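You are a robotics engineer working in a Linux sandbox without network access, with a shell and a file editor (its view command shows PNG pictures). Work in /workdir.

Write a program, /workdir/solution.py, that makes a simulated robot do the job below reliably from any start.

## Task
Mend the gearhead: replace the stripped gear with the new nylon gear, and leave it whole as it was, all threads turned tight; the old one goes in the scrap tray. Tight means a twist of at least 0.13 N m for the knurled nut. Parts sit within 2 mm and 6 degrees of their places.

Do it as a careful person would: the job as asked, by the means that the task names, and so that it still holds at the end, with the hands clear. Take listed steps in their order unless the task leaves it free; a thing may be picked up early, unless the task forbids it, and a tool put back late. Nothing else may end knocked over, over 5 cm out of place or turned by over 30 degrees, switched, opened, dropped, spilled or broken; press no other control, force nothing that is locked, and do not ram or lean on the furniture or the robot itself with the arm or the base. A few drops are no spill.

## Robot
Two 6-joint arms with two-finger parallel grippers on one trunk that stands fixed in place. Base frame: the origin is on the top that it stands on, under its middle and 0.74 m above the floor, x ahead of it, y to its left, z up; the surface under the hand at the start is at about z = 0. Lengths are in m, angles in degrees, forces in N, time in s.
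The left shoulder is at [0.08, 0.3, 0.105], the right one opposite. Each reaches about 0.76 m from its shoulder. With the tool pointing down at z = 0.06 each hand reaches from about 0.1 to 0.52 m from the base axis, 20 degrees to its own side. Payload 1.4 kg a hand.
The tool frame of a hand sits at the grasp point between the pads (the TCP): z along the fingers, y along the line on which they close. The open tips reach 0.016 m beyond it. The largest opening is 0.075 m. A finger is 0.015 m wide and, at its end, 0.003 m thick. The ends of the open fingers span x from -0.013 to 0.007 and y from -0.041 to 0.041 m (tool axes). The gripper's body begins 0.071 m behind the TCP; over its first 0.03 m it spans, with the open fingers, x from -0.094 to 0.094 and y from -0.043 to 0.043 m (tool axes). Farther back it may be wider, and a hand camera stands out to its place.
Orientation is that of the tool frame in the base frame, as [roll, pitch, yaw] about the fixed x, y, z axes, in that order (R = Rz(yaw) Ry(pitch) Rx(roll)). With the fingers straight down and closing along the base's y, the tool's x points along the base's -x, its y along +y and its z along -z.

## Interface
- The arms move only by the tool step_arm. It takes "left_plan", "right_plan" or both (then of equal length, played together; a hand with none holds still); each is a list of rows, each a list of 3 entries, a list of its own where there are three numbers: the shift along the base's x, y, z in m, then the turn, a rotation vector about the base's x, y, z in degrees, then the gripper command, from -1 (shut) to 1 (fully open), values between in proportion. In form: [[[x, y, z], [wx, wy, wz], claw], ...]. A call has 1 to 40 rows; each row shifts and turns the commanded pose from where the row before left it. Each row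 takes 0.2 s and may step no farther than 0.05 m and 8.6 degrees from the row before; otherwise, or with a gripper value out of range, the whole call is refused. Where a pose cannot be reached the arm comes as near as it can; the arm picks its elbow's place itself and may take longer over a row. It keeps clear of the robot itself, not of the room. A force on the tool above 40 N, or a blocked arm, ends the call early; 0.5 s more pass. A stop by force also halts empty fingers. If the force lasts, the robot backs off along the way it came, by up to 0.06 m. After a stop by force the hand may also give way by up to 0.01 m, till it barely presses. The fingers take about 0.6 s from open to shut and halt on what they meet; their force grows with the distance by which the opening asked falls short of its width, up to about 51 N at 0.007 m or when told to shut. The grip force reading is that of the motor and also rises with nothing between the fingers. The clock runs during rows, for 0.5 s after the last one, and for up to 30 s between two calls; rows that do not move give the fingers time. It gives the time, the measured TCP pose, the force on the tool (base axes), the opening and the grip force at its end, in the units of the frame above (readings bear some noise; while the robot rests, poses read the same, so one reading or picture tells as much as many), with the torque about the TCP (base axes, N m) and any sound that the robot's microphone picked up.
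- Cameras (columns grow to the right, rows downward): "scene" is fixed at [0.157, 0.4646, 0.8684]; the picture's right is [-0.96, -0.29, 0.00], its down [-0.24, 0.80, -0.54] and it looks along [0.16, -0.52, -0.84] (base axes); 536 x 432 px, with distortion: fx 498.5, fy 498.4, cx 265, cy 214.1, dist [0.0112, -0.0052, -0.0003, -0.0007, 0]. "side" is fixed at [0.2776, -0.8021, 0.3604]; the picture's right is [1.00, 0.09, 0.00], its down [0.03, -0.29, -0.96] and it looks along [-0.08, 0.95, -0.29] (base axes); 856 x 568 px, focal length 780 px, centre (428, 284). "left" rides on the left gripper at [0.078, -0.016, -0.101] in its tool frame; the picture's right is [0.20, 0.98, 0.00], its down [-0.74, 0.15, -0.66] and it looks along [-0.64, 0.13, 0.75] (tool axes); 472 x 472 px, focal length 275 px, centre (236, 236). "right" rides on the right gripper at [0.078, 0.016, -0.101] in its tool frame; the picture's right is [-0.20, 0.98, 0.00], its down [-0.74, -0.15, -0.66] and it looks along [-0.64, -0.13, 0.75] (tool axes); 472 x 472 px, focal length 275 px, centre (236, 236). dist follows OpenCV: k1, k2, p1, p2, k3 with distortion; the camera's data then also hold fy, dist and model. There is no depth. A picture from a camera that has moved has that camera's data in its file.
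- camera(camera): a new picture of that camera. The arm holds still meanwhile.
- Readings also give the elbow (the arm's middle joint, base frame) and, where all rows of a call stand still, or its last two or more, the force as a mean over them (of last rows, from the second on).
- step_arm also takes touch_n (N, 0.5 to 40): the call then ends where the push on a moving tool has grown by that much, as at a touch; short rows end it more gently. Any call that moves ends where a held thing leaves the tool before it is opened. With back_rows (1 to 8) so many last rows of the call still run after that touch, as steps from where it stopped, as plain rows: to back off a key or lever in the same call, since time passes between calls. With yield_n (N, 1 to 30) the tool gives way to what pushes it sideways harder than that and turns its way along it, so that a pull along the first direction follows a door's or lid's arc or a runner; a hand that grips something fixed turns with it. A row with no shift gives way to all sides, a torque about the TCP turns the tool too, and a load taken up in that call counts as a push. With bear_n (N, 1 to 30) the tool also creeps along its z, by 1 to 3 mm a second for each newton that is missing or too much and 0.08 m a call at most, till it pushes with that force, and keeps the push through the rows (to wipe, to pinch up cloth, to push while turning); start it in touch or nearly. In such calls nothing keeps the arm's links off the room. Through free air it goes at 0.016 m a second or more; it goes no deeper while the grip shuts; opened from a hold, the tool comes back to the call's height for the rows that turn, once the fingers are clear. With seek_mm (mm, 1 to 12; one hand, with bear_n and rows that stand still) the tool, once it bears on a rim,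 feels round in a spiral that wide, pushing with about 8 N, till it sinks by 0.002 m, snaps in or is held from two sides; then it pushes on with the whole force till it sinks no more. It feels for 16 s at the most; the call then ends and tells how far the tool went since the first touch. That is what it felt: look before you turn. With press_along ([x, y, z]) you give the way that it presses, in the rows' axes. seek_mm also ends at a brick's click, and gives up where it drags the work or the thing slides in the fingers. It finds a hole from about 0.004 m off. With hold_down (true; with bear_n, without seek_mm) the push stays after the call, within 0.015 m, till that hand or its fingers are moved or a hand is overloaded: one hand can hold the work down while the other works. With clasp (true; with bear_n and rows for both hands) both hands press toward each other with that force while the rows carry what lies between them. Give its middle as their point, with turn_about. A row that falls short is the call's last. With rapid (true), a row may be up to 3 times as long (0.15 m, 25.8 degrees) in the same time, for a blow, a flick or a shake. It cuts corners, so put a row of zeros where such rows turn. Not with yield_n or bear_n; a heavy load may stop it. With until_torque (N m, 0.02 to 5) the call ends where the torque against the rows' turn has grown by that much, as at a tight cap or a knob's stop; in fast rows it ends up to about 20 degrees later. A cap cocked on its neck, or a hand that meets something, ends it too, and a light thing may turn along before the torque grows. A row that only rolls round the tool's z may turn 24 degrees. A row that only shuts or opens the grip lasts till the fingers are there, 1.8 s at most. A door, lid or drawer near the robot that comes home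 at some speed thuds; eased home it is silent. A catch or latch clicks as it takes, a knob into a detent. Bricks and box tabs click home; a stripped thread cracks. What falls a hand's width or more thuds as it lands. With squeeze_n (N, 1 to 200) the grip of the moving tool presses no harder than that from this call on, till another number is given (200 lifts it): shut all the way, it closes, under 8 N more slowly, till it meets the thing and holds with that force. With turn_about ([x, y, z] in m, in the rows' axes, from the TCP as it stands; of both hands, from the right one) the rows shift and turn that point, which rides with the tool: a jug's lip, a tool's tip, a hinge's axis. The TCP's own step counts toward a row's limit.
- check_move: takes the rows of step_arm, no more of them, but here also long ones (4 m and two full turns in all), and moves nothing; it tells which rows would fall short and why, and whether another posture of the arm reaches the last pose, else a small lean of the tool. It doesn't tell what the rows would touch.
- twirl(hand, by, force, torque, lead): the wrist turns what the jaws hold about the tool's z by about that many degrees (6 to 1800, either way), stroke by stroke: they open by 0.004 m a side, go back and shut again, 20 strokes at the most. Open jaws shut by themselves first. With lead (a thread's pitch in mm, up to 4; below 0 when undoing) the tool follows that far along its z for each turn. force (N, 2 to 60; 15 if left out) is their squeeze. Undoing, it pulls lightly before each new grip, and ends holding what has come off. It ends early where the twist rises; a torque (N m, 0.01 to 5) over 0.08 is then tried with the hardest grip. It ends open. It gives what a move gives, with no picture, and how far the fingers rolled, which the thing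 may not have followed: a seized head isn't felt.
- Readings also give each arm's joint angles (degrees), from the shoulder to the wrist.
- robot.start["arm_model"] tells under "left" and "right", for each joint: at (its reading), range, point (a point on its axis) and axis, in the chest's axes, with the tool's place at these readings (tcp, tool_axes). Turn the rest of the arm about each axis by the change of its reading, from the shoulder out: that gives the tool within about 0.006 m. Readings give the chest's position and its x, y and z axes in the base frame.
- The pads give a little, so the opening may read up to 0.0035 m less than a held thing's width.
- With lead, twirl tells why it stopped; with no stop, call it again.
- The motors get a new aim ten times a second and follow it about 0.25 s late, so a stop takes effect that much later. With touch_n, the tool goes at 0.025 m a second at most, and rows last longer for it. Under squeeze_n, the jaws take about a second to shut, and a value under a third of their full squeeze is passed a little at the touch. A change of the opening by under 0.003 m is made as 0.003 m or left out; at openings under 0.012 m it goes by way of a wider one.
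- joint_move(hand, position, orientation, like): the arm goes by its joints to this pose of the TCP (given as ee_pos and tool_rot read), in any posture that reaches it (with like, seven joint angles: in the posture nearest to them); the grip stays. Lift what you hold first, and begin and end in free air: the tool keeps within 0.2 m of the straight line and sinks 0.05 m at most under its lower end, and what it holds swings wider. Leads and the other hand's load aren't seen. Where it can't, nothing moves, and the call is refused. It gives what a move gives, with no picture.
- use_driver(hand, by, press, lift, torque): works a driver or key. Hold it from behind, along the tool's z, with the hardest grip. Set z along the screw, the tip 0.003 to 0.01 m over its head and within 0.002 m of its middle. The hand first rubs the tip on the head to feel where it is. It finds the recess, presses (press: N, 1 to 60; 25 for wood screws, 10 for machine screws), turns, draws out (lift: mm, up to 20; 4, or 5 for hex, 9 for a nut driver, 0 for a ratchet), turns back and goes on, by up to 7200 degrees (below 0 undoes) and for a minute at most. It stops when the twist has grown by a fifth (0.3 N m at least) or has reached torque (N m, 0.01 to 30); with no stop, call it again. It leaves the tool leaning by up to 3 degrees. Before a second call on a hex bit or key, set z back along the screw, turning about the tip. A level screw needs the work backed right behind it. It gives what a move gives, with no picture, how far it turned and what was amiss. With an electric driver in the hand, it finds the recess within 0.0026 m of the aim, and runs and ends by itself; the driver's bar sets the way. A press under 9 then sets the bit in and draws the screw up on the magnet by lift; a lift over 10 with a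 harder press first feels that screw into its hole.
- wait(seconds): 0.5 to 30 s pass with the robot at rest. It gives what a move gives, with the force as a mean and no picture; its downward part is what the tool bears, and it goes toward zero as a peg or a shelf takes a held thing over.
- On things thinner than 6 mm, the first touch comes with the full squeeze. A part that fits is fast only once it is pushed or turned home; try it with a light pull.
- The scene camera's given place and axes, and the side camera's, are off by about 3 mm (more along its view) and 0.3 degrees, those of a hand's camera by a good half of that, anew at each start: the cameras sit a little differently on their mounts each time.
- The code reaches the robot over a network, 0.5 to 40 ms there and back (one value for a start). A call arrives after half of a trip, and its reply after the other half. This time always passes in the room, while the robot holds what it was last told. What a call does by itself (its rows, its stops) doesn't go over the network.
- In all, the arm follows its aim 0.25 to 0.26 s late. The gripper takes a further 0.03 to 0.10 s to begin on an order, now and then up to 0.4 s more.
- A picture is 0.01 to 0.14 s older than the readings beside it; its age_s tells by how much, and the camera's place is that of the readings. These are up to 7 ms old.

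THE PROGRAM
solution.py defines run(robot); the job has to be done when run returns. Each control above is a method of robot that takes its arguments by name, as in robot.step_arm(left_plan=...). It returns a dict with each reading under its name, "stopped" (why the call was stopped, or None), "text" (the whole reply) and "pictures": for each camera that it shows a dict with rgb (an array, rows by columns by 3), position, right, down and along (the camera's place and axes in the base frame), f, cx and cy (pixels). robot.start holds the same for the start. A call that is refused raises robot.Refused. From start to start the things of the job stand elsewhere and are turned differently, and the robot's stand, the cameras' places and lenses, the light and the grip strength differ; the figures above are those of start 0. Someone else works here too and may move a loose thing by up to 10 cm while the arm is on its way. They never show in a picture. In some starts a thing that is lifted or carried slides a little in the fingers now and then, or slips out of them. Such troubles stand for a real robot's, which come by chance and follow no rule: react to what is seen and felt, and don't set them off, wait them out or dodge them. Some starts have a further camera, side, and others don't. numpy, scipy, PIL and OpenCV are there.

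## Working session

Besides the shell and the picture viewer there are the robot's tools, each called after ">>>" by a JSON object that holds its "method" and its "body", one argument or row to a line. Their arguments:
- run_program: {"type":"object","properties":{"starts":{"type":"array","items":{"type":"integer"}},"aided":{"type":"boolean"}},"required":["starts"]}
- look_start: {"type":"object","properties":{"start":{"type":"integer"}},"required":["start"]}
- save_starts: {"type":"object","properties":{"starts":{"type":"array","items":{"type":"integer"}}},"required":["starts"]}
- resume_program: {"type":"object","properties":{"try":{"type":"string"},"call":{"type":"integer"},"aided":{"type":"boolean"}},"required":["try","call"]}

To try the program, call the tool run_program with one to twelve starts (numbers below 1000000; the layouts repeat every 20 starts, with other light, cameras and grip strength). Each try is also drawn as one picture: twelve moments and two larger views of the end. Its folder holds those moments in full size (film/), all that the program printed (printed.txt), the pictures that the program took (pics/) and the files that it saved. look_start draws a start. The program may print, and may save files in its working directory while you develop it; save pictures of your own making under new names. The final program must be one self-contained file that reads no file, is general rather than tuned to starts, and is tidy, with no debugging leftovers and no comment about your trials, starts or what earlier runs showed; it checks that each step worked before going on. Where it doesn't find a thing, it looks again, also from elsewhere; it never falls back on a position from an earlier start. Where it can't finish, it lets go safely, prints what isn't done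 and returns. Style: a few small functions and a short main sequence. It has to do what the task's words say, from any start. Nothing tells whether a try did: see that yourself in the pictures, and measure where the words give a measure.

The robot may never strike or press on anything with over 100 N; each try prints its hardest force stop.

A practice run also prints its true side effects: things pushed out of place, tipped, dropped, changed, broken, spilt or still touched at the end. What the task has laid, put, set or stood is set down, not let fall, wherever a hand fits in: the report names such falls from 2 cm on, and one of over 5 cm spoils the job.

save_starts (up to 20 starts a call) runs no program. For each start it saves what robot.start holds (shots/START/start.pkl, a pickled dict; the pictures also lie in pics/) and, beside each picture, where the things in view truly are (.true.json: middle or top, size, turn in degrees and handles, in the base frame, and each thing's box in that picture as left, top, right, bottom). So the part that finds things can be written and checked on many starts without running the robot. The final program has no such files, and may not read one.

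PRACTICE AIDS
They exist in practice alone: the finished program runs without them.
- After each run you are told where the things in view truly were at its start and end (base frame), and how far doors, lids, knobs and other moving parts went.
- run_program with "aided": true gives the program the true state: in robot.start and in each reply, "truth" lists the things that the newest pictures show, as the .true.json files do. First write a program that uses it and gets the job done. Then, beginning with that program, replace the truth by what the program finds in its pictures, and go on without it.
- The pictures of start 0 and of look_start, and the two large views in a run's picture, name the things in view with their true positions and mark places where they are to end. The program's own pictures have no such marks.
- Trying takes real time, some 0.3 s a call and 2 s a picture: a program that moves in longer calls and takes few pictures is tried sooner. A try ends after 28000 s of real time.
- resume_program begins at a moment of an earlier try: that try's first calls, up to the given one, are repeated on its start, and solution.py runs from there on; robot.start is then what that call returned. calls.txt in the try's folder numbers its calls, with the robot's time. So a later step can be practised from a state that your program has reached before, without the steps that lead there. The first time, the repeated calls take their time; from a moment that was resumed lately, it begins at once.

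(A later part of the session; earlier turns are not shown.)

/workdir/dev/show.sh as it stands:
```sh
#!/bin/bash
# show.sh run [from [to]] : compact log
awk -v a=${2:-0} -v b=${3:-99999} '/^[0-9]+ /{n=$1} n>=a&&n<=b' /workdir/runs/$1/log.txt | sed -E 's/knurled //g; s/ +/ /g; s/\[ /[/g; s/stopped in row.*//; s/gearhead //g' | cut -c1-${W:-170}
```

>>> {"method": "run_program", "body": {
  "starts": [104,110,111,131,106,124,130,144,114,150,107,109],
  "aided": true
}}

```text
start 104: the program ran to its end; ended at 55 s after 61 calls; force stops 0; side effects: none; picture: runs/041_start104/film.png
truly, at the start (base frame, m): gearhead cover middle [0.27, 0.02, 0.041], turned -90.0 degrees; new nylon gear middle [0.093, 0.002, 0.008], turned 99.0 degrees; output gear middle [0.27, -0.01, 0.051], turned -90.0 degrees; knurled nut middle [0.25, 0.079, 0.06], turned -90.0 degrees; knurled nut middle [0.29, 0.079, 0.06], turned -90.0 degrees; knurled nut middle [0.25, -0.039, 0.06], turned -90.0 degrees; knurled nut middle [0.289, -0.039, 0.06], turned -90.0 degrees; scrap top [0.38, 0.342, 0.004], turned -61.0 degrees; scrap tray middle [0.38, 0.342, 0.018], turned -61.0 degrees; parts tray middle [0.34, -0.31, 0.01], turned -90.0 degrees; taped stock carton middle [0.645, -0.43, 0.055], turned -94.0 degrees; gearhead leaflet middle [0.573, -0.016, 0.133], turned -79.0 degrees
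truly, at the end (base frame, m): gearhead cover middle [0.27, 0.02, 0.041], turned -90.0 degrees; new nylon gear middle [0.211, -0.13, 0.008], turned 164.0 degrees; output gear middle [0.27, -0.01, 0.051], turned -90.0 degrees; knurled nut middle [0.25, 0.079, 0.06], turned -90.0 degrees; knurled nut middle [0.29, 0.079, 0.06], turned -90.0 degrees; knurled nut middle [0.25, -0.039, 0.06], turned -90.0 degrees; knurled nut middle [0.289, -0.039, 0.06], turned -90.0 degrees; scrap top [0.38, 0.342, 0.004], turned -61.0 degrees; parts tray middle [0.34, -0.31, 0.01], turned -90.0 degrees; scrap tray middle [0.38, 0.342, 0.018], turned -61.0 degrees; taped stock carton middle [0.645, -0.43, 0.055], turned -94.0 degrees; gearhead leaflet middle [0.573, -0.016, 0.133], turned -79.0 degrees
DONE cover

start 110: the program ran to its end; ended at 57 s after 62 calls; force stops 0; side effects: none; picture: runs/041_start110/film.png
truly, at the start (base frame, m): gearhead cover middle [0.27, 0.02, 0.041], turned -90.0 degrees; new nylon gear middle [0.106, -0.013, 0.008], turned -119.0 degrees; output gear middle [0.27, -0.01, 0.051], turned -90.0 degrees; knurled nut middle [0.25, 0.079, 0.06], turned -90.0 degrees; knurled nut middle [0.29, 0.079, 0.06], turned -90.0 degrees; knurled nut middle [0.25, -0.039, 0.06], turned -90.0 degrees; knurled nut middle [0.289, -0.039, 0.06], turned -90.0 degrees; scrap top [0.248, 0.26, 0.004], turned -101.0 degrees; parts tray middle [0.34, -0.31, 0.01], turned -90.0 degrees; scrap tray middle [0.248, 0.26, 0.018], turned -101.0 degrees; gearhead leaflet middle [0.531, 0.13, 0.133], turned -86.0 degrees; taped stock carton middle [0.645, -0.43, 0.055], turned -94.0 degrees
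truly, at the end (base frame, m): gearhead cover middle [0.27, 0.02, 0.041], turned -90.0 degrees; new nylon gear middle [0.214, -0.13, 0.008], turned -135.0 degrees; output gear middle [0.27, -0.01, 0.051], turned -90.0 degrees; knurled nut middle [0.25, 0.079, 0.06], turned -90.0 degrees; knurled nut middle [0.29, 0.079, 0.06], turned -90.0 degrees; knurled nut middle [0.25, -0.039, 0.06], turned -90.0 degrees; knurled nut middle [0.289, -0.039, 0.06], turned -90.0 degrees; scrap top [0.248, 0.26, 0.004], turned -101.0 degrees; scrap tray middle [0.248, 0.26, 0.018], turned -101.0 degrees; parts tray middle [0.34, -0.31, 0.01], turned -90.0 degrees; gearhead leaflet middle [0.531, 0.13, 0.133], turned -86.0 degrees; taped stock carton middle [0.645, -0.43, 0.055], turned -94.0 degrees
DONE None

start 111: the program ran to its end; ended at 110 s after 147 calls; force stops 0; side effects: none; picture: runs/041_start111/film.png
truly, at the start (base frame, m): gearhead cover middle [0.22, -0.13, 0.041], turned -90.0 degrees; new nylon gear middle [0.237, -0.266, 0.008], turned 138.0 degrees; output gear middle [0.22, -0.16, 0.051], turned -90.0 degrees; knurled nut middle [0.2, -0.071, 0.06], turned -90.0 degrees; knurled nut middle [0.24, -0.071, 0.06], turned -90.0 degrees; knurled nut middle [0.2, -0.189, 0.06], turned -90.0 degrees; knurled nut middle [0.239, -0.189, 0.06], turned -90.0 degrees; scrap top [0.278, 0.099, 0.004], turned -105.0 degrees; gearhead leaflet middle [0.532, -0.149, 0.133], turned -100.0 degrees; parts tray middle [0.29, -0.46, 0.01], turned -90.0 degrees; scrap tray middle [0.278, 0.099, 0.018], turned -105.0 degrees; taped stock carton middle [0.595, -0.58, 0.055], turned -94.0 degrees
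truly, at the end (base frame, m): gearhead cover middle [0.22, -0.13, 0.041], turned -90.0 degrees; new nylon gear middle [0.283, -0.283, 0.008], turned 135.0 degrees; output gear middle [0.22, -0.16, 0.051], turned -90.0 degrees; knurled nut middle [0.2, -0.071, 0.06], turned -90.0 degrees; knurled nut middle [0.24, -0.071, 0.06], turned -90.0 degrees; knurled nut middle [0.2, -0.189, 0.06], turned -90.0 degrees; knurled nut middle [0.239, -0.189, 0.06], turned -90.0 degrees; scrap top [0.278, 0.099, 0.004], turned -105.0 degrees; parts tray middle [0.29, -0.46, 0.01], turned -90.0 degrees; scrap tray middle [0.278, 0.099, 0.018], turned -105.0 degrees; gearhead leaflet middle [0.532, -0.149, 0.133], turned -100.0 degrees; taped stock carton middle [0.595, -0.58, 0.055], turned -94.0 degrees
The new gear has slipped from the fingers; trying again
DONE (0.164, -0.272)

start 131: the program ran to its end; ended at 191 s after 465 calls; force stops 0; side effects: none; picture: runs/041_start131/film.png
truly, at the start (base frame, m): gearhead cover middle [0.22, -0.13, 0.041], turned -90.0 degrees; new nylon gear middle [0.237, -0.266, 0.008], turned 138.0 degrees; output gear middle [0.22, -0.16, 0.051], turned -90.0 degrees; knurled nut middle [0.2, -0.071, 0.06], turned -90.0 degrees; knurled nut middle [0.24, -0.071, 0.06], turned -90.0 degrees; knurled nut middle [0.2, -0.189, 0.06], turned -90.0 degrees; knurled nut middle [0.239, -0.189, 0.06], turned -90.0 degrees; scrap top [0.278, 0.099, 0.004], turned -105.0 degrees; gearhead leaflet middle [0.532, -0.149, 0.133], turned -100.0 degrees; parts tray middle [0.29, -0.46, 0.01], turned -90.0 degrees; scrap tray middle [0.278, 0.099, 0.018], turned -105.0 degrees; taped stock carton middle [0.595, -0.58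, 0.055], turned -94.0 degrees
truly, at the end (base frame, m): gearhead cover middle [0.22, -0.13, 0.041], turned -90.0 degrees; new nylon gear middle [0.279, -0.282, 0.008], turned 135.0 degrees; output gear middle [0.22, -0.16, 0.051], turned -90.0 degrees; knurled nut middle [0.2, -0.071, 0.06], turned -90.0 degrees; knurled nut middle [0.24, -0.071, 0.06], turned -90.0 degrees; knurled nut middle [0.2, -0.189, 0.06], turned -90.0 degrees; knurled nut middle [0.239, -0.189, 0.06], turned -90.0 degrees; parts tray middle [0.29, -0.46, 0.01], turned -90.0 degrees; scrap tray middle [0.278, 0.099, 0.018], turned -105.0 degrees; gearhead leaflet middle [0.532, -0.149, 0.133], turned -100.0 degrees; taped stock carton middle [0.595, -0.58, 0.055], turned -94.0 degrees
The right hand was stopped on its way; trying again
DONE (0.15, -0.32)

start 106: the program ran to its end; ended at 202 s after 389 calls; force stops 1, the hardest at 47 N; side effects: none; picture: runs/041_start106/film.png
truly, at the start (base frame, m): gearhead cover middle [0.22, -0.13, 0.041], turned -90.0 degrees; new nylon gear middle [0.218, -0.327, 0.008], turned -65.0 degrees; output gear middle [0.22, -0.16, 0.051], turned -90.0 degrees; knurled nut middle [0.2, -0.071, 0.06], turned -90.0 degrees; knurled nut middle [0.24, -0.071, 0.06], turned -90.0 degrees; knurled nut middle [0.2, -0.189, 0.06], turned -90.0 degrees; knurled nut middle [0.239, -0.189, 0.06], turned -90.0 degrees; scrap top [0.227, 0.215, 0.004], turned -109.0 degrees; gearhead leaflet middle [0.467, -0.133, 0.133], turned -74.0 degrees; scrap tray middle [0.227, 0.215, 0.018], turned -109.0 degrees; parts tray middle [0.29, -0.46, 0.01], turned -90.0 degrees; taped stock carton middle [0.595, -0.58, 0.055], turned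 -94.0 degrees
truly, at the end (base frame, m): gearhead cover middle [0.22, -0.13, 0.041], turned -90.0 degrees; new nylon gear middle [0.124, -0.319, 0.008], turned -34.0 degrees; output gear middle [0.22, -0.16, 0.051], turned -90.0 degrees; knurled nut middle [0.2, -0.071, 0.06], turned -90.0 degrees; knurled nut middle [0.24, -0.071, 0.06], turned -90.0 degrees; knurled nut middle [0.2, -0.189, 0.06], turned -90.0 degrees; knurled nut middle [0.239, -0.189, 0.06], turned -90.0 degrees; scrap tray middle [0.227, 0.215, 0.018], turned -109.0 degrees; parts tray middle [0.29, -0.46, 0.01], turned -90.0 degrees; gearhead leaflet middle [0.467, -0.133, 0.133], turned -74.0 degrees; taped stock carton middle [0.595, -0.58, 0.055], turned -94.0 degrees
The right hand was stopped on its way; trying again
TROUBLE the new gear cannot be picked up

start 124: the program ran to its end; ended at 112 s after 142 calls; force stops 0; side effects: none; picture: runs/041_start124/film.png
truly, at the start (base frame, m): gearhead cover middle [0.27, 0.02, 0.041], turned -90.0 degrees; new nylon gear middle [0.093, 0.002, 0.008], turned 99.0 degrees; output gear middle [0.27, -0.01, 0.051], turned -90.0 degrees; knurled nut middle [0.25, 0.079, 0.06], turned -90.0 degrees; knurled nut middle [0.29, 0.079, 0.06], turned -90.0 degrees; knurled nut middle [0.25, -0.039, 0.06], turned -90.0 degrees; knurled nut middle [0.289, -0.039, 0.06], turned -90.0 degrees; scrap top [0.38, 0.342, 0.004], turned -61.0 degrees; scrap tray middle [0.38, 0.342, 0.018], turned -61.0 degrees; parts tray middle [0.34, -0.31, 0.01], turned -90.0 degrees; taped stock carton middle [0.645, -0.43, 0.055], turned -94.0 degrees; gearhead leaflet middle [0.573, -0.016, 0.133], turned -79.0 degrees
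truly, at the end (base frame, m): gearhead cover middle [0.27, 0.02, 0.041], turned -90.0 degrees; new nylon gear middle [0.221, -0.136, 0.008], turned -135.0 degrees; output gear middle [0.27, -0.01, 0.051], turned -90.0 degrees; knurled nut middle [0.25, 0.079, 0.06], turned -90.0 degrees; knurled nut middle [0.29, 0.079, 0.06], turned -90.0 degrees; knurled nut middle [0.25, -0.039, 0.06], turned -90.0 degrees; knurled nut middle [0.289, -0.039, 0.06], turned -90.0 degrees; scrap top [0.38, 0.342, 0.004], turned -61.0 degrees; parts tray middle [0.34, -0.31, 0.01], turned -90.0 degrees; scrap tray middle [0.38, 0.342, 0.018], turned -61.0 degrees; taped stock carton middle [0.645, -0.43, 0.055], turned -94.0 degrees; gearhead leaflet middle [0.573, -0.016, 0.133], turned -79.0 degrees
The right hand was stopped on its way; trying again
DONE (0.076, 0)

start 130: the program ran to its end; ended at 94 s after 197 calls; force stops 0; side effects: none; picture: runs/041_start130/film.png
truly, at the start (base frame, m): gearhead cover middle [0.27, 0.02, 0.041], turned -90.0 degrees; new nylon gear middle [0.106, -0.013, 0.008], turned -119.0 degrees; output gear middle [0.27, -0.01, 0.051], turned -90.0 degrees; knurled nut middle [0.25, 0.079, 0.06], turned -90.0 degrees; knurled nut middle [0.29, 0.079, 0.06], turned -90.0 degrees; knurled nut middle [0.25, -0.039, 0.06], turned -90.0 degrees; knurled nut middle [0.289, -0.039, 0.06], turned -90.0 degrees; scrap top [0.248, 0.26, 0.004], turned -101.0 degrees; parts tray middle [0.34, -0.31, 0.01], turned -90.0 degrees; scrap tray middle [0.248, 0.26, 0.018], turned -101.0 degrees; gearhead leaflet middle [0.531, 0.13, 0.133], turned -86.0 degrees; taped stock carton middle [0.645, -0.43, 0.055], turned -94.0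 degrees
truly, at the end (base frame, m): gearhead cover middle [0.27, 0.02, 0.041], turned -90.0 degrees; new nylon gear middle [0.204, -0.13, 0.008], turned -75.0 degrees; output gear middle [0.27, -0.01, 0.051], turned -90.0 degrees; knurled nut middle [0.25, 0.079, 0.06], turned -90.0 degrees; knurled nut middle [0.29, 0.079, 0.06], turned -90.0 degrees; knurled nut middle [0.25, -0.039, 0.06], turned -90.0 degrees; knurled nut middle [0.289, -0.039, 0.06], turned -90.0 degrees; scrap top [0.248, 0.26, 0.004], turned -101.0 degrees; scrap tray middle [0.248, 0.26, 0.018], turned -101.0 degrees; parts tray middle [0.34, -0.31, 0.01], turned -90.0 degrees; gearhead leaflet middle [0.531, 0.13, 0.133], turned -86.0 degrees; taped stock carton middle [0.645, -0.43, 0.055], turned -94.0 degrees
DONE (0.03, 0.068)

start 144: the program ran to its end; ended at 128 s after 172 calls; force stops 0; side effects: none; picture: runs/041_start144/film.png
truly, at the start (base frame, m): gearhead cover middle [0.27, 0.02, 0.041], turned -90.0 degrees; new nylon gear middle [0.093, 0.002, 0.008], turned 99.0 degrees; output gear middle [0.27, -0.01, 0.051], turned -90.0 degrees; knurled nut middle [0.25, 0.079, 0.06], turned -90.0 degrees; knurled nut middle [0.29, 0.079, 0.06], turned -90.0 degrees; knurled nut middle [0.25, -0.039, 0.06], turned -90.0 degrees; knurled nut middle [0.289, -0.039, 0.06], turned -90.0 degrees; scrap top [0.38, 0.342, 0.004], turned -61.0 degrees; scrap tray middle [0.38, 0.342, 0.018], turned -61.0 degrees; parts tray middle [0.34, -0.31, 0.01], turned -90.0 degrees; taped stock carton middle [0.645, -0.43, 0.055], turned -94.0 degrees; gearhead leaflet middle [0.573, -0.016, 0.133], turned -79.0 degrees
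truly, at the end (base frame, m): gearhead cover middle [0.27, 0.02, 0.041], turned -90.0 degrees; new nylon gear middle [0.204, -0.131, 0.008], turned 46.0 degrees; output gear middle [0.27, -0.01, 0.051], turned -90.0 degrees; knurled nut middle [0.25, 0.079, 0.06], turned -90.0 degrees; knurled nut middle [0.29, 0.079, 0.06], turned -90.0 degrees; knurled nut middle [0.25, -0.039, 0.06], turned -90.0 degrees; knurled nut middle [0.289, -0.039, 0.06], turned -90.0 degrees; scrap top [0.38, 0.342, 0.004], turned -61.0 degrees; parts tray middle [0.34, -0.31, 0.01], turned -90.0 degrees; scrap tray middle [0.38, 0.342, 0.018], turned -61.0 degrees; taped stock carton middle [0.645, -0.43, 0.055], turned -94.0 degrees; gearhead leaflet middle [0.573, -0.016, 0.133], turned -79.0 degrees
DONE (0.04, -0.065)

start 114: the program ran to its end; ended at 87 s after 101 calls; force stops 0; side effects: none; picture: runs/041_start114/film.png
truly, at the start (base frame, m): gearhead cover middle [0.27, -0.13, 0.041], turned -90.0 degrees; new nylon gear middle [0.17, -0.179, 0.008], turned -168.0 degrees; output gear middle [0.27, -0.16, 0.051], turned -90.0 degrees; knurled nut middle [0.25, -0.071, 0.06], turned -90.0 degrees; knurled nut middle [0.29, -0.071, 0.06], turned -90.0 degrees; knurled nut middle [0.25, -0.189, 0.06], turned -90.0 degrees; knurled nut middle [0.289, -0.189, 0.06], turned -90.0 degrees; scrap top [0.287, 0.218, 0.004], turned -115.0 degrees; scrap tray middle [0.287, 0.218, 0.018], turned -115.0 degrees; gearhead leaflet middle [0.532, -0.102, 0.133], turned -104.0 degrees; parts tray middle [0.34, -0.46, 0.01], turned -90.0 degrees; taped stock carton middle [0.645, -0.58, 0.055], turned -94.0 degrees
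truly, at the end (base frame, m): gearhead cover middle [0.27, -0.13, 0.041], turned -90.0 degrees; new nylon gear middle [0.291, -0.287, 0.008], turned 134.0 degrees; output gear middle [0.27, -0.16, 0.051], turned -90.0 degrees; knurled nut middle [0.25, -0.071, 0.06], turned -90.0 degrees; knurled nut middle [0.29, -0.071, 0.06], turned -90.0 degrees; knurled nut middle [0.25, -0.189, 0.06], turned -90.0 degrees; knurled nut middle [0.289, -0.189, 0.06], turned -90.0 degrees; scrap top [0.287, 0.218, 0.004], turned -115.0 degrees; scrap tray middle [0.287, 0.218, 0.018], turned -115.0 degrees; parts tray middle [0.34, -0.46, 0.01], turned -90.0 degrees; gearhead leaflet middle [0.532, -0.102, 0.133], turned -104.0 degrees
DONE (0.145, -0.29, 25)

start 150: the program ran to its end; ended at 55 s after 54 calls; force stops 0; side effects: none; picture: runs/041_start150/film.png
truly, at the start (base frame, m): gearhead cover middle [0.27, 0.02, 0.041], turned -90.0 degrees; new nylon gear middle [0.106, -0.013, 0.008], turned -119.0 degrees; output gear middle [0.27, -0.01, 0.051], turned -90.0 degrees; knurled nut middle [0.25, 0.079, 0.06], turned -90.0 degrees; knurled nut middle [0.29, 0.079, 0.06], turned -90.0 degrees; knurled nut middle [0.25, -0.039, 0.06], turned -90.0 degrees; knurled nut middle [0.289, -0.039, 0.06], turned -90.0 degrees; scrap top [0.248, 0.26, 0.004], turned -101.0 degrees; parts tray middle [0.34, -0.31, 0.01], turned -90.0 degrees; scrap tray middle [0.248, 0.26, 0.018], turned -101.0 degrees; gearhead leaflet middle [0.531, 0.13, 0.133], turned -86.0 degrees; taped stock carton middle [0.645, -0.43, 0.055], turned -94.0 degrees
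truly, at the end (base frame, m): gearhead cover middle [0.27, 0.02, 0.041], turned -90.0 degrees; new nylon gear middle [0.106, -0.013, 0.008], turned -119.0 degrees; output gear middle [0.27, -0.01, 0.051], turned -90.0 degrees; knurled nut middle [0.25, 0.079, 0.06], turned -90.0 degrees; knurled nut middle [0.29, 0.079, 0.06], turned -90.0 degrees; knurled nut middle [0.25, -0.039, 0.06], turned -90.0 degrees; knurled nut middle [0.289, -0.039, 0.06], turned -90.0 degrees; scrap top [0.248, 0.26, 0.004], turned -101.0 degrees; scrap tray middle [0.248, 0.26, 0.018], turned -101.0 degrees; parts tray middle [0.34, -0.31, 0.01], turned -90.0 degrees; gearhead leaflet middle [0.531, 0.13, 0.133], turned -86.0 degrees; taped stock carton middle [0.645, -0.43, 0.055], turned -94.0 degrees
DONE stuck

start 107: the program ran to its end; ended at 107 s after 124 calls; force stops 0; side effects: none; picture: runs/041_start107/film.png
truly, at the start (base frame, m): gearhead cover middle [0.32, -0.08, 0.041], turned -90.0 degrees; new nylon gear middle [0.152, -0.1, 0.008], turned 56.0 degrees; output gear middle [0.32, -0.11, 0.051], turned -90.0 degrees; knurled nut middle [0.3, -0.021, 0.06], turned -90.0 degrees; knurled nut middle [0.34, -0.021, 0.06], turned -90.0 degrees; knurled nut middle [0.3, -0.139, 0.06], turned -90.0 degrees; knurled nut middle [0.339, -0.139, 0.06], turned -90.0 degrees; scrap top [0.428, 0.192, 0.004], turned -107.0 degrees; scrap tray middle [0.428, 0.192, 0.018], turned -107.0 degrees; parts tray middle [0.39, -0.41, 0.01], turned -90.0 degrees; gearhead leaflet middle [0.647, -0.122, 0.133], turned -86.0 degrees; taped stock carton middle [0.695, -0.53, 0.055], turned -94.0 degrees
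truly, at the end (base frame, m): gearhead cover middle [0.32, -0.08, 0.041], turned -90.0 degrees; new nylon gear middle [0.271, -0.233, 0.008], turned -30.0 degrees; output gear middle [0.32, -0.11, 0.051], turned -90.0 degrees; knurled nut middle [0.3, -0.021, 0.06], turned -90.0 degrees; knurled nut middle [0.34, -0.021, 0.06], turned -90.0 degrees; knurled nut middle [0.3, -0.139, 0.06], turned -90.0 degrees; knurled nut middle [0.339, -0.139, 0.06], turned -90.0 degrees; parts tray middle [0.39, -0.41, 0.01], turned -90.0 degrees; scrap tray middle [0.428, 0.192, 0.018], turned -107.0 degrees; gearhead leaflet middle [0.647, -0.122, 0.133], turned -86.0 degrees
DONE (0.16, 0.29)

start 109: the program ran to its end; ended at 101 s after 315 calls; force stops 0; side effects: none; picture: runs/041_start109/film.png
truly, at the start (base frame, m): gearhead cover middle [0.32, -0.08, 0.041], turned -90.0 degrees; new nylon gear middle [0.194, -0.077, 0.008], turned 61.0 degrees; output gear middle [0.32, -0.11, 0.051], turned -90.0 degrees; knurled nut middle [0.3, -0.021, 0.06], turned -90.0 degrees; knurled nut middle [0.34, -0.021, 0.06], turned -90.0 degrees; knurled nut middle [0.3, -0.139, 0.06], turned -90.0 degrees; knurled nut middle [0.339, -0.139, 0.06], turned -90.0 degrees; scrap top [0.272, 0.265, 0.004], turned -94.0 degrees; parts tray middle [0.39, -0.41, 0.01], turned -90.0 degrees; scrap tray middle [0.272, 0.265, 0.018], turned -94.0 degrees; gearhead leaflet middle [0.569, -0.093, 0.133], turned -101.0 degrees; taped stock carton middle [0.695, -0.53, 0.055], turned -94.0 degrees
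truly, at the end (base frame, m): gearhead cover middle [0.32, -0.08, 0.041], turned -90.0 degrees; new nylon gear middle [0.072, 0.057, 0.008], turned 134.0 degrees; output gear middle [0.32, -0.11, 0.051], turned -90.0 degrees; knurled nut middle [0.3, -0.021, 0.06], turned -90.0 degrees; knurled nut middle [0.34, -0.021, 0.06], turned -90.0 degrees; knurled nut middle [0.3, -0.139, 0.06], turned -90.0 degrees; knurled nut middle [0.339, -0.139, 0.06], turned -90.0 degrees; parts tray middle [0.39, -0.41, 0.01], turned -90.0 degrees; scrap tray middle [0.272, 0.265, 0.018], turned -94.0 degrees; gearhead leaflet middle [0.569, -0.093, 0.133], turned -101.0 degrees
The left hand was stopped on its way; trying again
The left hand was stopped on its way; trying again
The left hand was stopped on its way; trying again
The left hand was stopped on its way; trying again
The left hand was stopped on its way; trying again
The left hand was stopped on its way; trying again
TROUBLE the new gear keeps going wrong
The left hand is not clear yet: the left hand was stopped on its way
The left hand is not clear yet: the left hand was stopped on its way
The left hand is not clear yet: the left hand was stopped on its way
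```

```bash
cd /workdir; echo ==109; W=330 bash dev/show.sh 041_start109 60 400 | grep -v "^[0-9]* check\|# at\|# locate\|truth" | tail -48 | sed 's/approached as far as the arm can//'; echo ==150;  W=300 bash dev/show.sh 041_start150 25 400 | grep -v "^[0-9]* check\|# at\|# locate\|truth" | sed 's/approached as far as the arm can//' | head -30
```

```text
==109
170 camera left
 # search new gear 0.02 0.9995002
 # new gear share 0.98 n 197 [0.2 0.3 0.1 -0.3 -0.2 12.6] [253.427 72.255 0.145] -13.99129189144755
172 step l n3 d[1. -1.5 -71.2] w[0.1 0.5 1. ] g33.5 -> t70/181 [252.3 59.7 55.8] F [0.3, 0.8, -0.6] Mz 0.0 o34.1 gf0 
173 camera left
 # search new gear 0.02 0.9995002
 # new gear share 0.99 n 198 [-0.1 -0.3 0.2 -0.4 -0.5 -1.8] [252.642 73.01 0.245] -14.096411513990784
175 step l n2 d[-0.1 -0.6 -10.9] w[-0.2 -0.4 0.2] g33.5 -> t71/183 [252.7 58.3 47. ] F [0.3, 0.2, 0.7] Mz 0.01 o34.1 gf0 
176 step l n2 d[-0.7 0.2 -18.1] w[0.3 -0.1 -0.2] g33.5 -> t72/185 [252.2 59. 28.9] F [0.4, -0.5, 1.9] Mz 0.04 o34.1 gf0 
177 step l n1 d[-0.3 -0.5 -3. ] w[-0. -0.1 -0.3] g33.5 -> t73/186 [252.5 58.7 26.3] F [0.6, -0.9, -0.4] Mz 0.05 o34.1 gf0 
178 step l n1 d[-0.6 -0.4 -1.1] w[0.1 -0. -0.1] g33.5 -> t74/186 [251.9 57.9 25.3] F [2.0, -0.7, 0.5] Mz -0.02 o34.1 gf0 
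 # take [-0.57 0.02 -0.45]
179 step l n2 d[0. 0. 0.] w[0. 0. 0.] g0.0 -> t75/188 [251.5 58.4 24.7] F [0.27, -0.05, 0.36] Mz 0.01 o18.9 gf52 
180 camera left
 # hold share 0.93 n 129 [-0.1 -0.1 -0.1 1. -3.7 1.9] [-0.947 -0.065 22.765] [0.202 0.231]
placing at [0.069 0.058 0. ] roll 88.03774545479706
 # carry [55.84 55.84 55.84 55.84 55.83 55.82 55.81 55.81 55.79 55.78]
285 step l n11 d[-189.6 -12.2 38.4] w[-0.6 4.5 58.9] g0.0 -> t83/237 [62.3 45.5 60. ] F [0.7, 0.5, -0.3] Mz -0.06 o18.9 gf52 
286 step l n1 d[-0.4 -1.5 -24.2] w[-0.1 0.2 0.3] g0.0 -> t84/239 [60.7 45.7 37.9] F [0.0, -0.5, -0.2] Mz -0.01 o18.9 gf52 
287 step l n1 d[0.4 -1.5 -3. ] w[0.1 -0. -0. ] g0.0 -> t84/241 [61.3 43.5 34.6] F [0.1, -0.1, 0.1] Mz -0.02 o18.9 gf52 
288 step l n1 d[0.2 -0.5 -3. ] w[0.1 -0. -0.1] g0.0 -> t85/242 [61.5 42.7 31.7] F [-0.7, -0.4, 0.1] Mz -0.01 o18.9 gf52 
289 step l n1 d[0.1 -0. -3. ] w[0.1 -0. -0.1] g0.0 -> t86/243 [61.7 42.8 28.4] F [-0.1, 1.0, 1.1] Mz 0.04 o18.9 gf52 
290 step l n1 d[0.1 -0.1 -3. ] w[-0.1 0. -0.1] g0.0 -> t86/244 [62.3 42.9 28.4] F [-0.6, 1.1, 3.8] Mz 0.02 o18.9 gf52 
291 step l n1 d[0.1 -0.1 -3. ] w[-0.1 0. -0.1] g0.0 -> t87/246 [61.6 42.9 28.2] F [0.6, 0.2, 6.8] Mz -0.02 o18.9 gf52 
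292 step l n1 d[0.1 -0.1 -3. ] w[-0.1 0. -0.1] g0.0 -> t88/247 [61.3 42.8 28. ] F [0.3, 0.0, 11.4] Mz 0.0 o18.9 gf52 
293 step l n1 d[-0.3 -0.5 5.7] w[0.1 -0. 0.1] g0.0 -> t89/250 [61.2 42.9 28.5] F [0.5, 0.2, 2.3] Mz -0.03 o18.9 gf52 
 # set down 0.57
294 step l n4 d[0.3 0.9 30.1] w[0. -0. 0.] g28.9 -> t90/251 [61.6 43.4 28.8] F [0.5, 0.4, -0.8] Mz -0.01 o29.0 gf0 left hand out of reach, : row 2 (row 2: the arm would meet the robot's body; short by 0.005 m and 0.0 degrees)
 # MISHAP the left hand was stopped on its way
295 step l n1 d[0. 0. 0.] w[0. 0. 0.] g39.0 -> t91/252 [61.8 42.2 29.6] F [-0.07, 1.38, -0.6] Mz 0.0 o38.9 gf0 
297 step l n13 d[1.5 1.5 101.4] w[-0.3 -0.1 0.1] g39.0 -> t92/254 [61.8 42.2 29.6] F [-0.5, -0.3, 0.3] Mz -0.02 o38.9 gf0 left hand out of reach, : row 1 (row 1: the arm would meet the robot's body; short by 0.034 m and 0.0 degrees)
 # MISHAP the left hand was stopped on its way
298 step l n1 d[0. 0. 0.] w[0. 0. 0.] g48.9 -> t92/255 [61.9 42.1 29.6] F [0.25, -0.12, 0.05] Mz -0.04 o49.1 gf0 
300 step l n13 d[1.3 2.6 100.6] w[-0.1 -0.1 0.1] g48.9 -> t93/257 [61.9 42.1 29.6] F [-0.5, -0.3, -0.5] Mz 0.02 o49.1 gf0 left hand out of reach, : row 1 (row 1: the arm would meet the robot's body; short by 0.033 m and 0.0 degrees)
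 # MISHAP the left hand was stopped on its way
301 step l n1 d[0. 0. 0.] w[0. 0. 0.] g59.1 -> t94/259 [61.7 42. 29.6] F [0.07, 0.15, -0.22] Mz 0.03 o59.0 gf0 
303 step l n13 d[1.3 2.6 100.6] w[-0.1 -0.1 0.1] g59.1 -> t95/260 [61.7 42. 29.6] F [-0.2, 0.3, 0.3] Mz 0.03 o59.0 gf0 left hand out of reach, : row 1 (row 1: the arm would meet the robot's body; short by 0.033 m and 0.0 degrees)
 # MISHAP the left hand was stopped on its way
304 step l n1 d[0. 0. 0.] w[0. 0. 0.] g69.0 -> t96/261 [61.8 42. 29.6] F [0.37, -0.13, -0.1] Mz 0.02 o69.1 gf0 
306 step l n13 d[1.5 2.7 100.6] w[-0.1 -0.1 0.1] g69.0 -> t96/262 [61.8 42. 29.6] F [0.1, 0.5, 0.0] Mz 0.01 o69.1 gf0 left hand out of reach, : row 1 (row 1: the arm would meet the robot's body; short by 0.033 m and 0.0 degrees)
 # MISHAP the left hand was stopped on its way
TROUBLE the new gear keeps going wrong
307 step l n1 d[0. 0. 0.] w[0. 0. 0.] g75.0 -> t97/263 [61.9 42. 29.6] F [0.1, -0.05, 0.34] Mz 0.04 o75.0 gf0 
309 step l n15 d[202.4 283.4 91.9] w[2.7 -1.5 9.1] g75.0 -> t98/265 [61.9 42. 29.6] F [-0.1, 0.4, -0.5] Mz -0.04 o75.0 gf0 left hand out of reach, : row 1 (row 1: the arm would meet the robot's body; short by 0.034 m and 0.0 degrees)
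310 step l n1 d[0. 0. 0.] w[0. 0. 0.] g75.0 -> t99/266 [61.9 42. 29.6] F [0.18, 0.01, 0.06] Mz 0.0 o75.0 gf0 
312 step l n15 d[202.3 283.4 91.9] w[2.7 -1.5 9. ] g75.0 -> t100/268 [61.9 42. 29.6] F [-1.2, -0.2, -0.4] Mz 0.04 o75.0 gf0 left hand out of reach, : row 1 (row 1: the arm would meet the robot's body; short by 0.034 m and 0.0 degrees)
313 step l n1 d[0. 0. 0.] w[0. 0. 0.] g75.0 -> t100/269 [61.9 42. 29.6] F [-0.04, 0.25, 0.08] Mz 0.01 o75.0 gf0 
315 step l n15 d[202.3 283.4 91.9] w[2.7 -1.5 9. ] g75.0 -> t101/271 [61.9 42. 29.6] F [-0.1, -0.4, 0.6] Mz -0.05 o75.0 gf0 left hand out of reach, : row 1 (row 1: the arm would meet the robot's body; short by 0.033 m and 0.0 degrees)
==150
25 camera right
27 step r n7 d[5. 1.7 1.3] w[3.4 -0. 82.2] g75.0 -> t27/56 [270.9 20.2 124.6] F [1.7, 2.2, 0.7] Mz -0.01 o75.0 gf0 
28 camera right
30 step r n10 d[-3.4 -0.8 2.8] w[-3.7 4. -159.3] g75.0 -> t30/63 [265.9 19.1 127.1] F [-2.1, -2.5, -2.1] Mz 0.02 o75.0 gf0 
31 camera right
 # survey new gear 0.9995002 [107.66 -17.33 0. ]
 # survey scrap tray 0.99972236 [247.71 253.57 0. ]
case stuck
32 step r n11 d[-186.6 -138.5 -0.4] w[6.4 -2.7 206.4] g75.0 -> t34/77 [79.4 -117.5 128.1] F [0.6, 2.9, 1.7] Mz -0.05 o75.0 gf0 
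33 step r n3 d[11.3 120. -0. ] w[0.1 -0. 0. ] g75.0 -> t36/79 [89.2 -1.4 130.5] F [0.5, -1.2, -1.5] Mz -0.03 o75.0 gf0 
34 step r n1 d[0. 0. 0.] w[0. 0. 0.] g75.0 -> t36/80 [89.1 -1. 130.6] F [-0.15, -0.86, -0.42] Mz -0.03 o75.0 gf0 
35 step r n1 d[0. 0. 0.] w[0. 0. 0.] g75.0 -> t37/81 [89.1 -1. 130.6] F [-0.4, -1.22, -0.93] Mz -0.02 o75.0 gf0 
36 step r n1 d[0. 0. 0.] w[0. 0. 0.] g75.0 -> t38/82 [89.1 -0.9 130.6] F [-0.12, -1.12, -0.15] Mz -0.03 o75.0 gf0 
37 step r n3 d[-11.3 -120. 0. ] w[-0.1 0. -0. ] g75.0 -> t39/83 [85.5 -41.8 132. ] F [0.5, 1.2, -0.1] Mz -0.03 o75.0 gf0 right hand out of reach, : row 2 (row 2: the arm would meet the robot's body; short by 0.037 m and 0.0 degrees)
MISHAP the right hand was stopped on its way
38 step r n3 d[10.7 82.3 -3.4] w[-1.8 0.4 -49.9] g75.0 -> t40/86 [91.3 3.2 128.8] F [-0.5, -1.2, -1.6] Mz 0.02 o75.0 gf0 right hand out of reach, : row 2 (row 2: the arm would meet the robot's body; short by 0.007 m and 4.0 degrees)
MISHAP the right hand was stopped on its way
39 step r n1 d[0. 0. 0.] w[0. 0. 0.] g75.0 -> t40/88 [91.4 3.3 128.9] F [0.11, -0.93, -0.19] Mz -0.01 o75.0 gf0 
40 step r n1 d[0. 0. 0.] w[0. 0. 0.] g75.0 -> t41/89 [91.4 3.3 128.9] F [-0.12, -1.13, 0.12] Mz 0.0 o75.0 gf0 
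41 step r n1 d[0. 0. 0.] w[0. 0. 0.] g75.0 -> t42/89 [91.4 3.4 128.9] F [0.18, -1.08, -0.25] Mz 0.02 o75.0 gf0 
42 step r n3 d[-11.7 -122.2 -0. ] w[0.9 -0.3 28.8] g75.0 -> t43/91 [80.1 -115.9 126.3] F [0.4, 1.4, 1.9] Mz -0.02 o75.0 gf0 
43 step r n4 d[16.6 159.5 -0.2] w[-1.8 0.6 -49.9] g75.0 -> t44/93 [90.4 -10.4 126.2] F [-1.0, -3.0, -1.9] Mz 0.06 o75.0 gf0 right hand out of reach, : row 3 (row 3: the arm would meet the robot's body; short by 0.012 m and 4.0 degrees)
MISHAP the right hand was stopped on its way
44 step r n1 d[0. 0. 0.] w[0. 0. 0.] g75.0 -> t45/93 [90.7 -10.3 126.3] F [-0.19, -0.25, 0.1] Mz 0.01 o75.0 gf0 
45 step r n1 d[0. 0. 0.] w[0. 0. 0.] g75.0 -> t46/95 [90.7 -10.3 126.3] F [-0.26, -0.97, -0.43] Mz 0.03 o75.0 gf0 
46 step r n1 d[0. 0. 0.] w[0. 0. 0.] g75.0 -> t47/96 [90.7 -10.3 126.3] F [-0.2, -0.6, -0.53] Mz 0.01 o75.0 gf0 
47 step r n3 d[-10.8 -108.6 2.6] w[1.3 -0.4 33.7] g75.0 -> t48/97 [79.8 -116.5 129.1] F [-1.3, 2.2, 1.1] Mz -0.01 o75.0 gf0 
48 step r n3 d[9.1 80. -0.1] w[-1.8 0.6 -49.9] g75.0 -> t49/98 [88. -39.6 127. ] F [-0.1, -3.4, -1.7] Mz 0.05 o75.0 gf0 
49 step r n1 d[0. 0. 0.] w[0. 0. 0.] g75.0 -> t50/99 [88.2 -39.2 127. ] F [-0.31, -0.92, -0.85] Mz 0.03 o75.0 gf0 
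50 step r n1 d[0. 0. 0.] w[0. 0. 0.] g75.0 -> t50/100 [88.2 -39.2 127. ] F [-0.39, -1.19, -0.47] Mz 0.02 o75.0 gf0 
```

```bash
cd /workdir; echo ==106; W=230 bash dev/show.sh 041_start106 20 130 | grep -v "^[0-9]* check\|# at\|# locate" | sed 's/approached as far as the arm can//' | head -75; grep -h "stopped in row" runs/041_start106/log.txt | cut -c1-400;  for s in 131 124; do echo == $s; grep -B4 -A1 MISHAP runs/041_start$s/log.txt | cut -c1-330; grep -h "placing\|# pinch\|LIES" runs/041_start$s/log.txt; done; grep -h placing runs/041_*/log.txt
```

```text
==106
20 camera left
22 step l n11 d[50.4 409.8 -0.9] w[3.1 0.9 157.3] g75.0 -> t21/48 [257.6 334.7 125.2] F [1.2, 0.2, 0.6] Mz 0.04 o75.0 gf0 
24 step r n6 d[-34.9 196.5 0. ] w[-0. 0. 53.8] g75.0 -> t23/51 [225.5 -133.9 124.7] F [-0.3, -1.1, 0.3] Mz -0.02 o75.0 gf0 
25 camera right
27 step r n7 d[-7. 4. -2.4] w[3.3 -0.4 80.4] g75.0 -> t26/59 [218.4 -128.6 122.6] F [1.3, 2.3, 1.5] Mz -0.04 o75.0 gf0 
28 camera right
30 step r n10 d[0.2 0.8 3.1] w[-3.2 3.9 -159.6] g75.0 -> t29/65 [219.1 -127.9 125.3] F [2.6, 0.9, 0.3] Mz 0.01 o75.0 gf0 
31 camera right
 # survey new gear 0.9995002 [221.57 -333.34 0. ]
 # survey scrap tray 0.7100801 [220.65 181.16 0. ]
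case (0.125, -0.225)
=== checkpoint 00 after call 31
===== place new gear
36 step r n7 d[2. -200.1 -2. ] w[0.3 -3. 49.4] g39.5 -> t34/79 [220.3 -330.1 125.3] F [-1.2, -0.3, -1.0] Mz -0.05 o40.0 gf0 
37 camera right
 # search new gear 0.02 0.9995002
 # new gear share 0.97 n 180 [0.2 -0.2 -0. -0. 0.2 12.2] [222.723 -330.336 -0.021] 24.701435973369215
39 step r n7 d[-2. 4.5 -73.3] w[0.3 1.3 -35.2] g33.5 -> t37/86 [218.4 -325.1 51.9] F [0.4, -1.0, 0.4] Mz -0.03 o34.0 gf0 
40 camera right
 # search new gear 0.02 0.9995002
 # new gear share 0.95 n 190 [0.1 0.2 -0.1 0. 0.2 6.9] [222.457 -330.806 -0.054] 25.098411183564245
42 step r n2 d[-0. -0.7 -10.1] w[-0.1 -0.6 0.1] g33.5 -> t38/91 [217.8 -325.8 40.7] F [0.1, 0.2, 0.6] Mz 0.01 o34.0 gf0 
43 step r n2 d[0.5 -0. -14.9] w[0. 0.1 0.2] g33.5 -> t39/92 [218.4 -326.5 26.2] F [-0.3, -0.2, 1.1] Mz -0.01 o34.0 gf0 
44 step r n1 d[-0.1 0.4 -3.3] w[0.1 0.2 0.2] g33.5 -> t40/93 [217.7 -325.8 22.4] F [-0.5, -0.5, 0.5] Mz -0.01 o34.0 gf0 
 # take [0.66 0.37 -0.58]
45 step r n2 d[0. 0. 0.] w[0. 0. 0.] g0.0 -> t41/95 [217.7 -325.7 22.2] F [-0.7, -0.12, 0.39] Mz -0.02 o18.8 gf55 
 truth: new nylon gear [217, -327, 8] t0 y-65
46 camera right
 # hold share 0.99 n 142 [0.3 -0.1 -0.1 -0.4 1.1 1.2] [-0.469 -0.065 23.308] [0.543 -0.113]
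placing at [0.125 -0.225 0. ] roll -34.48342386354303
 # carry [56.33 56.33 56.33 56.33 91.32 91.32 91.32]
51 step r n10 d[-101.5 105.9 68.8] w[0.1 1.1 34.7] g0.0 -> t44/105 [116.9 -218.9 90.3] F [0.5, -0.3, 0.1] Mz 0.05 o18.8 gf55 
 truth: new nylon gear [120, -221, 75] t0 y-30
52 step r n3 d[-0.6 0.2 -59.2] w[-0.1 0.3 -0. ] g0.0 -> t45/108 [114.2 -221.9 78.1] F [0.9, -0.8, 1.2] Mz 0.03 o19.0 gf55 
 truth: new nylon gear [117, -225, 63] t7 y-30
 # MISHAP the right hand was stopped on its way
 # carry [91.66 91.66 63.52 63.52 63.52 56.47 56.42 56.37]
 truth: new nylon gear [118, -224, 63] t6 y-30
54 step r n9 d[164.4 -61. -23. ] w[0.1 -1.7 -15.8] g0.0 -> t47/115 [277. -281.4 48.1] F [-1.0, 0.5, -0.9] Mz -0.04 o18.8 gf55 stops so far: 1, the hardest at 47 N
 truth: new nylon gear [277, -282, 34] t6 y-46
55 camera right
 # hold share 0.64 n 91 [0.7 -0. 0. 0.6 4.5 -3.6] [-0.992 -0.072 23.337] [0.285 -0.08 ]
 # spot [284. -288. 0.] 1 99
56 step r n1 d[1.2 -2. -18. ] w[-0.1 -0.6 0.3] g0.0 -> t48/118 [280.2 -283.1 32. ] F [2.2, -0.4, 0.3] Mz 0.03 o18.8 gf55 stops so far: 1, the hardest at 47 N
 truth: new nylon gear [280, -284, 18] t5 y-45
57 step r n1 d[-1.2 -0.3 -3. ] w[-0. 0.3 -0.1] g0.0 -> t49/119 [279.6 -283.7 30.1] F [0.5, 0.2, 0.6] Mz -0.01 o18.8 gf55 stops so far: 1, the hardest at 47 N
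 truth: new nylon gear [280, -284, 16] t5 y-45
58 step r n1 d[-0.9 0.3 -3. ] w[0. 0.2 -0. ] g0.0 -> t50/122 [277.4 -283.6 25.1] F [2.3, 0.2, -0.1] Mz 0.04 o18.8 gf55 stops so far: 1, the hardest at 47 N
 truth: new nylon gear [277, -284, 11] t6 y-45
59 step r n1 d[0.4 0.3 -3. ] w[-0. -0.2 -0. ] g0.0 -> t50/124 [279.3 -283.1 23.9] F [-0.7, 0.1, 0.5] Mz 0.0 o18.8 gf54 stops so far: 1, the hardest at 47 N
 truth: new nylon gear [279, -284, 10] t5 y-45
60 step r n1 d[-0.7 0.3 -3. ] w[-0. 0.1 -0. ] g0.0 -> t51/126 [279.2 -282.6 23.5] F [1.5, -0.5, 4.0] Mz 0.01 o18.8 gf55 stops so far: 1, the hardest at 47 N
 truth: new nylon gear [279, -284, 9] t5 y-45
61 step r n1 d[-0.7 0.1 -3. ] w[-0. 0.1 -0.1] g0.0 -> t52/127 [279.3 -282.9 23.4] F [0.1, 0.3, 5.6] Mz 0.02 o18.8 gf55 stops so far: 1, the hardest at 47 N
62 step r n1 d[1.6 -0.9 4.5] w[0.1 -0.2 0.2] g0.0 -> t52/129 [278.8 -282.7 23.7] F [-3.8, 0.1, 0.7] Mz 0.01 o18.8 gf55 stops so far: 1, the hardest at 47 N
 # set down 1.48
63 step r n3 d[0.1 -0. 30. ] w[-0. -0. -0.] g28.8 -> t54/131 [278.8 -283.2 49.9] F [0.5, 0.2, -2.6] Mz 0.02 o28.8 gf0 stops so far: 1, the hardest at 47 N
 truth: new nylon gear [280, -284, 8] t0 y-45
66 step r n4 d[2.2 2.1 67.3] w[0.2 -0.3 0.1] g39.5 -> t56/135 [280.9 -281.5 116.9] F [-1.4, 1.0, 0.7] Mz -0.05 o39.8 gf0 stops so far: 1, the hardest at 47 N
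67 camera right
 # search new gear 0.02 0.9995002
 # new gear share 0.97 n 189 [0.2 -0.1 -0. 0.2 0.1 -5.6] [285.404 -287.801 -0.01 ] 44.76619783262752
69 step r n3 d[-1. -1.1 -65.2] w[-0. 0.2 0.1] g33.5 -> t58/140 [282.5 -281.5 52.2] F [1.0, 0.2, 0.6] Mz -0.03 o33.8 gf0 stops so far: 1, the hardest at 47 N
70 camera right
 # search new gear 0.02 0.9995002
 # new gear share 0.96 n 192 [-0.2 -0.1 -0.1 -0.1 0.2 -3.4] [285.025 -288.139 -0.096] 44.57142548514971
72 step r n2 d[-2.9 -1.5 -10.6] w[-0. -0.1 -0.1] g33.5 -> t60/144 [278.9 -282.2 43.2] F [0.2, -0.4, -1.3] Mz 0.01 o33.8 gf0 stops so far: 1, the hardest at 47 N
73 step r n2 d[0.6 -1.3 -17.6] w[0. -0.2 -0.2] g33.5 -> t61/146 [279.6 -283.4 26.5] F [0.9, 0.2, 1.5] Mz -0.02 o33.8 gf0 stops so far: 1, the hardest at 47 N
74 step r n1 d[-0.1 -0.2 -3.7] w[-0. 0.3 -0.1] g33.5 -> t62/147 [278.7 -283.8 23.4] F [0.9, -0.4, 1.1] Mz 0.01 o33.8 gf0 stops so far: 1, the hardest at 47 N
75 step r n1 d[0.6 0.1 -1.3] w[-0. 0.3 -0.1] g33.5 -> t62/148 [278.1 -283.8 21.3] F [-1.2, 0.6, 1.6] Mz 0.0 o33.8 gf0 stops so far: 1, the hardest at 47 N
76 step r n1 d[0.8 0.2 0.3] w[-0. -0.1 -0.1] g33.5 -> t63/149 [278.3 -284.1 21.3] F [-2.1, 0.5, 2.0] Mz 0.0 o33.8 gf0 stops so far: 1, the hardest at 47 N
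 # take [0.43 0.53 0.47]
77 step r n2 d[0. 0. 0.] w[0. 0. 0.] g0.0 -> t64/152 [278. -284.3 21.4] F [-1.49, 0.08, 0.78] Mz 0.0 o19.0 gf55 stops so far: 1, the hardest at 47 N
 truth: new nylon gear [280, -285, 8] t0 y-46
78 camera right
52 step r n3 d[ -0.6   0.2 -59.2] w[-0.1  0.3 -0. ] g0.0  -> t45/108 [ 114.2 -221.9   78.1] F [0.9, -0.8, 1.2] Mz 0.03 o19.0 gf55 stopped in row 3 (right hand): the force on the tool passed its limit at 47 N (the readings are from after the stop); the commanded pose is now the measured one stops so far: 1, the hardest at 47 N stopped in row 3 (right hand): the force on the tool passed its limit at
== 131
77 step r n10 d[-84.8 -43.3  70. ] w[ -1.2   0.3 -48.5] g0.0  -> t45/106 [ 153.8 -311.1   92.7] F [1.5, 0.9, 1.5] Mz -0.04 o18.8 gf60 
     truth: new nylon gear [153, -314, 76] t0 y90
78 step r n3 d[ -3.9   0.5 -60.1] w[ 0.1  0.5 -0.5] g0.0  -> t46/108 [ 147.8 -310.9   58.5] F [0.9, 1.1, 0.6] Mz -0.03 o18.8 gf59  right hand out of reach, approached as far as the arm can: row 2 (row 2: the arm would meet the robot's body; short by 0.005 m and 0.0 degrees)
     truth: new nylon gear [147, -314, 41] t1 y89
  # MISHAP the right hand was stopped on its way
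  # carry [91.81 91.81 56.78 56.75 56.72 56.69 56.66 56.64]
placing at [ 0.154 -0.321  0.   ] roll -32.73871619221223
placing at [ 0.154 -0.321  0.   ] roll -32.774506739415656
  # LIES new gear score 0.53 [ 153. -319.    0.] tilt 0 views 5
  # pinch
  # LIES new gear score 0.73 [ 153. -320.    0.] tilt 1 views 5
  # pinch
  # LIES new gear score 0.73 [ 153. -319.    0.] tilt 0 views 5
  # pinch
  # LIES new gear score 0.74 [ 153. -319.    0.] tilt 0 views 5
  # pinch [ 154.3  -320.3    15.32] [-0.1   0.08 -0.99] 0.04 0.0
== 124
  # new gear share 0.99 n 199 [ 0.1 -0.2  0.1  0.1 -0.2  4.7] [74.835  0.186  0.058] -59.732457572152455
69 check r 5  row 4, 5 (row 4: the arm would meet the robot's body; short by 0.066 m and 0.0 degrees; no clear post
70 check r 12  row 11, 12 (row 11: the arm would meet the robot's body; short by 0.064 m and 0.0 degrees; no clear p
72 step r n10 d[-18.9  -1.2 -71.7] w[ -1.5  -1.1 -59.4] g33.5  -> t58/130 [86.2 -8.8 91. ] F [3.3, -1.2, 2.9] Mz 0.18 o40.0 gf0  right hand out of reach, approached as far as the arm can: row 6 (row 6: the arm would meet the robot's body; short by 0.006 m and 5.0 degrees)
  # MISHAP the right hand was stopped on its way
73 step r n1 d[0. 0. 0.] w[0. 0. 0.] g50.0  -> t59/131 [86.2 -8.8 90.9] F [2.09, -1.06, 2.35] Mz 0.15 o50.0 gf0 
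placing at [0.076 0.    0.   ] roll -101.38582368785676
placing at [ 0.125 -0.225  0.   ] roll -34.48342386354303
placing at [ 0.125 -0.225  0.   ] roll -34.54273574115803
placing at [0.216 0.284 0.   ] roll -23.876722484029973
placing at [0.069 0.058 0.   ] roll 87.75219685342634
placing at [0.069 0.058 0.   ] roll 88.03774545479706
placing at [ 0.164 -0.272  0.   ] roll -30.260737274415064
placing at [ 0.169 -0.287  0.   ] roll -6.236799684318281
placing at [0.076 0.    0.   ] roll -101.38582368785676
placing at [0.035 0.079 0.   ] roll 111.64372897941448
placing at [ 0.154 -0.321  0.   ] roll -32.73871619221223
placing at [ 0.154 -0.321  0.   ] roll -32.774506739415656
placing at [ 0.04  -0.065  0.   ] roll -34.72188316934718
```

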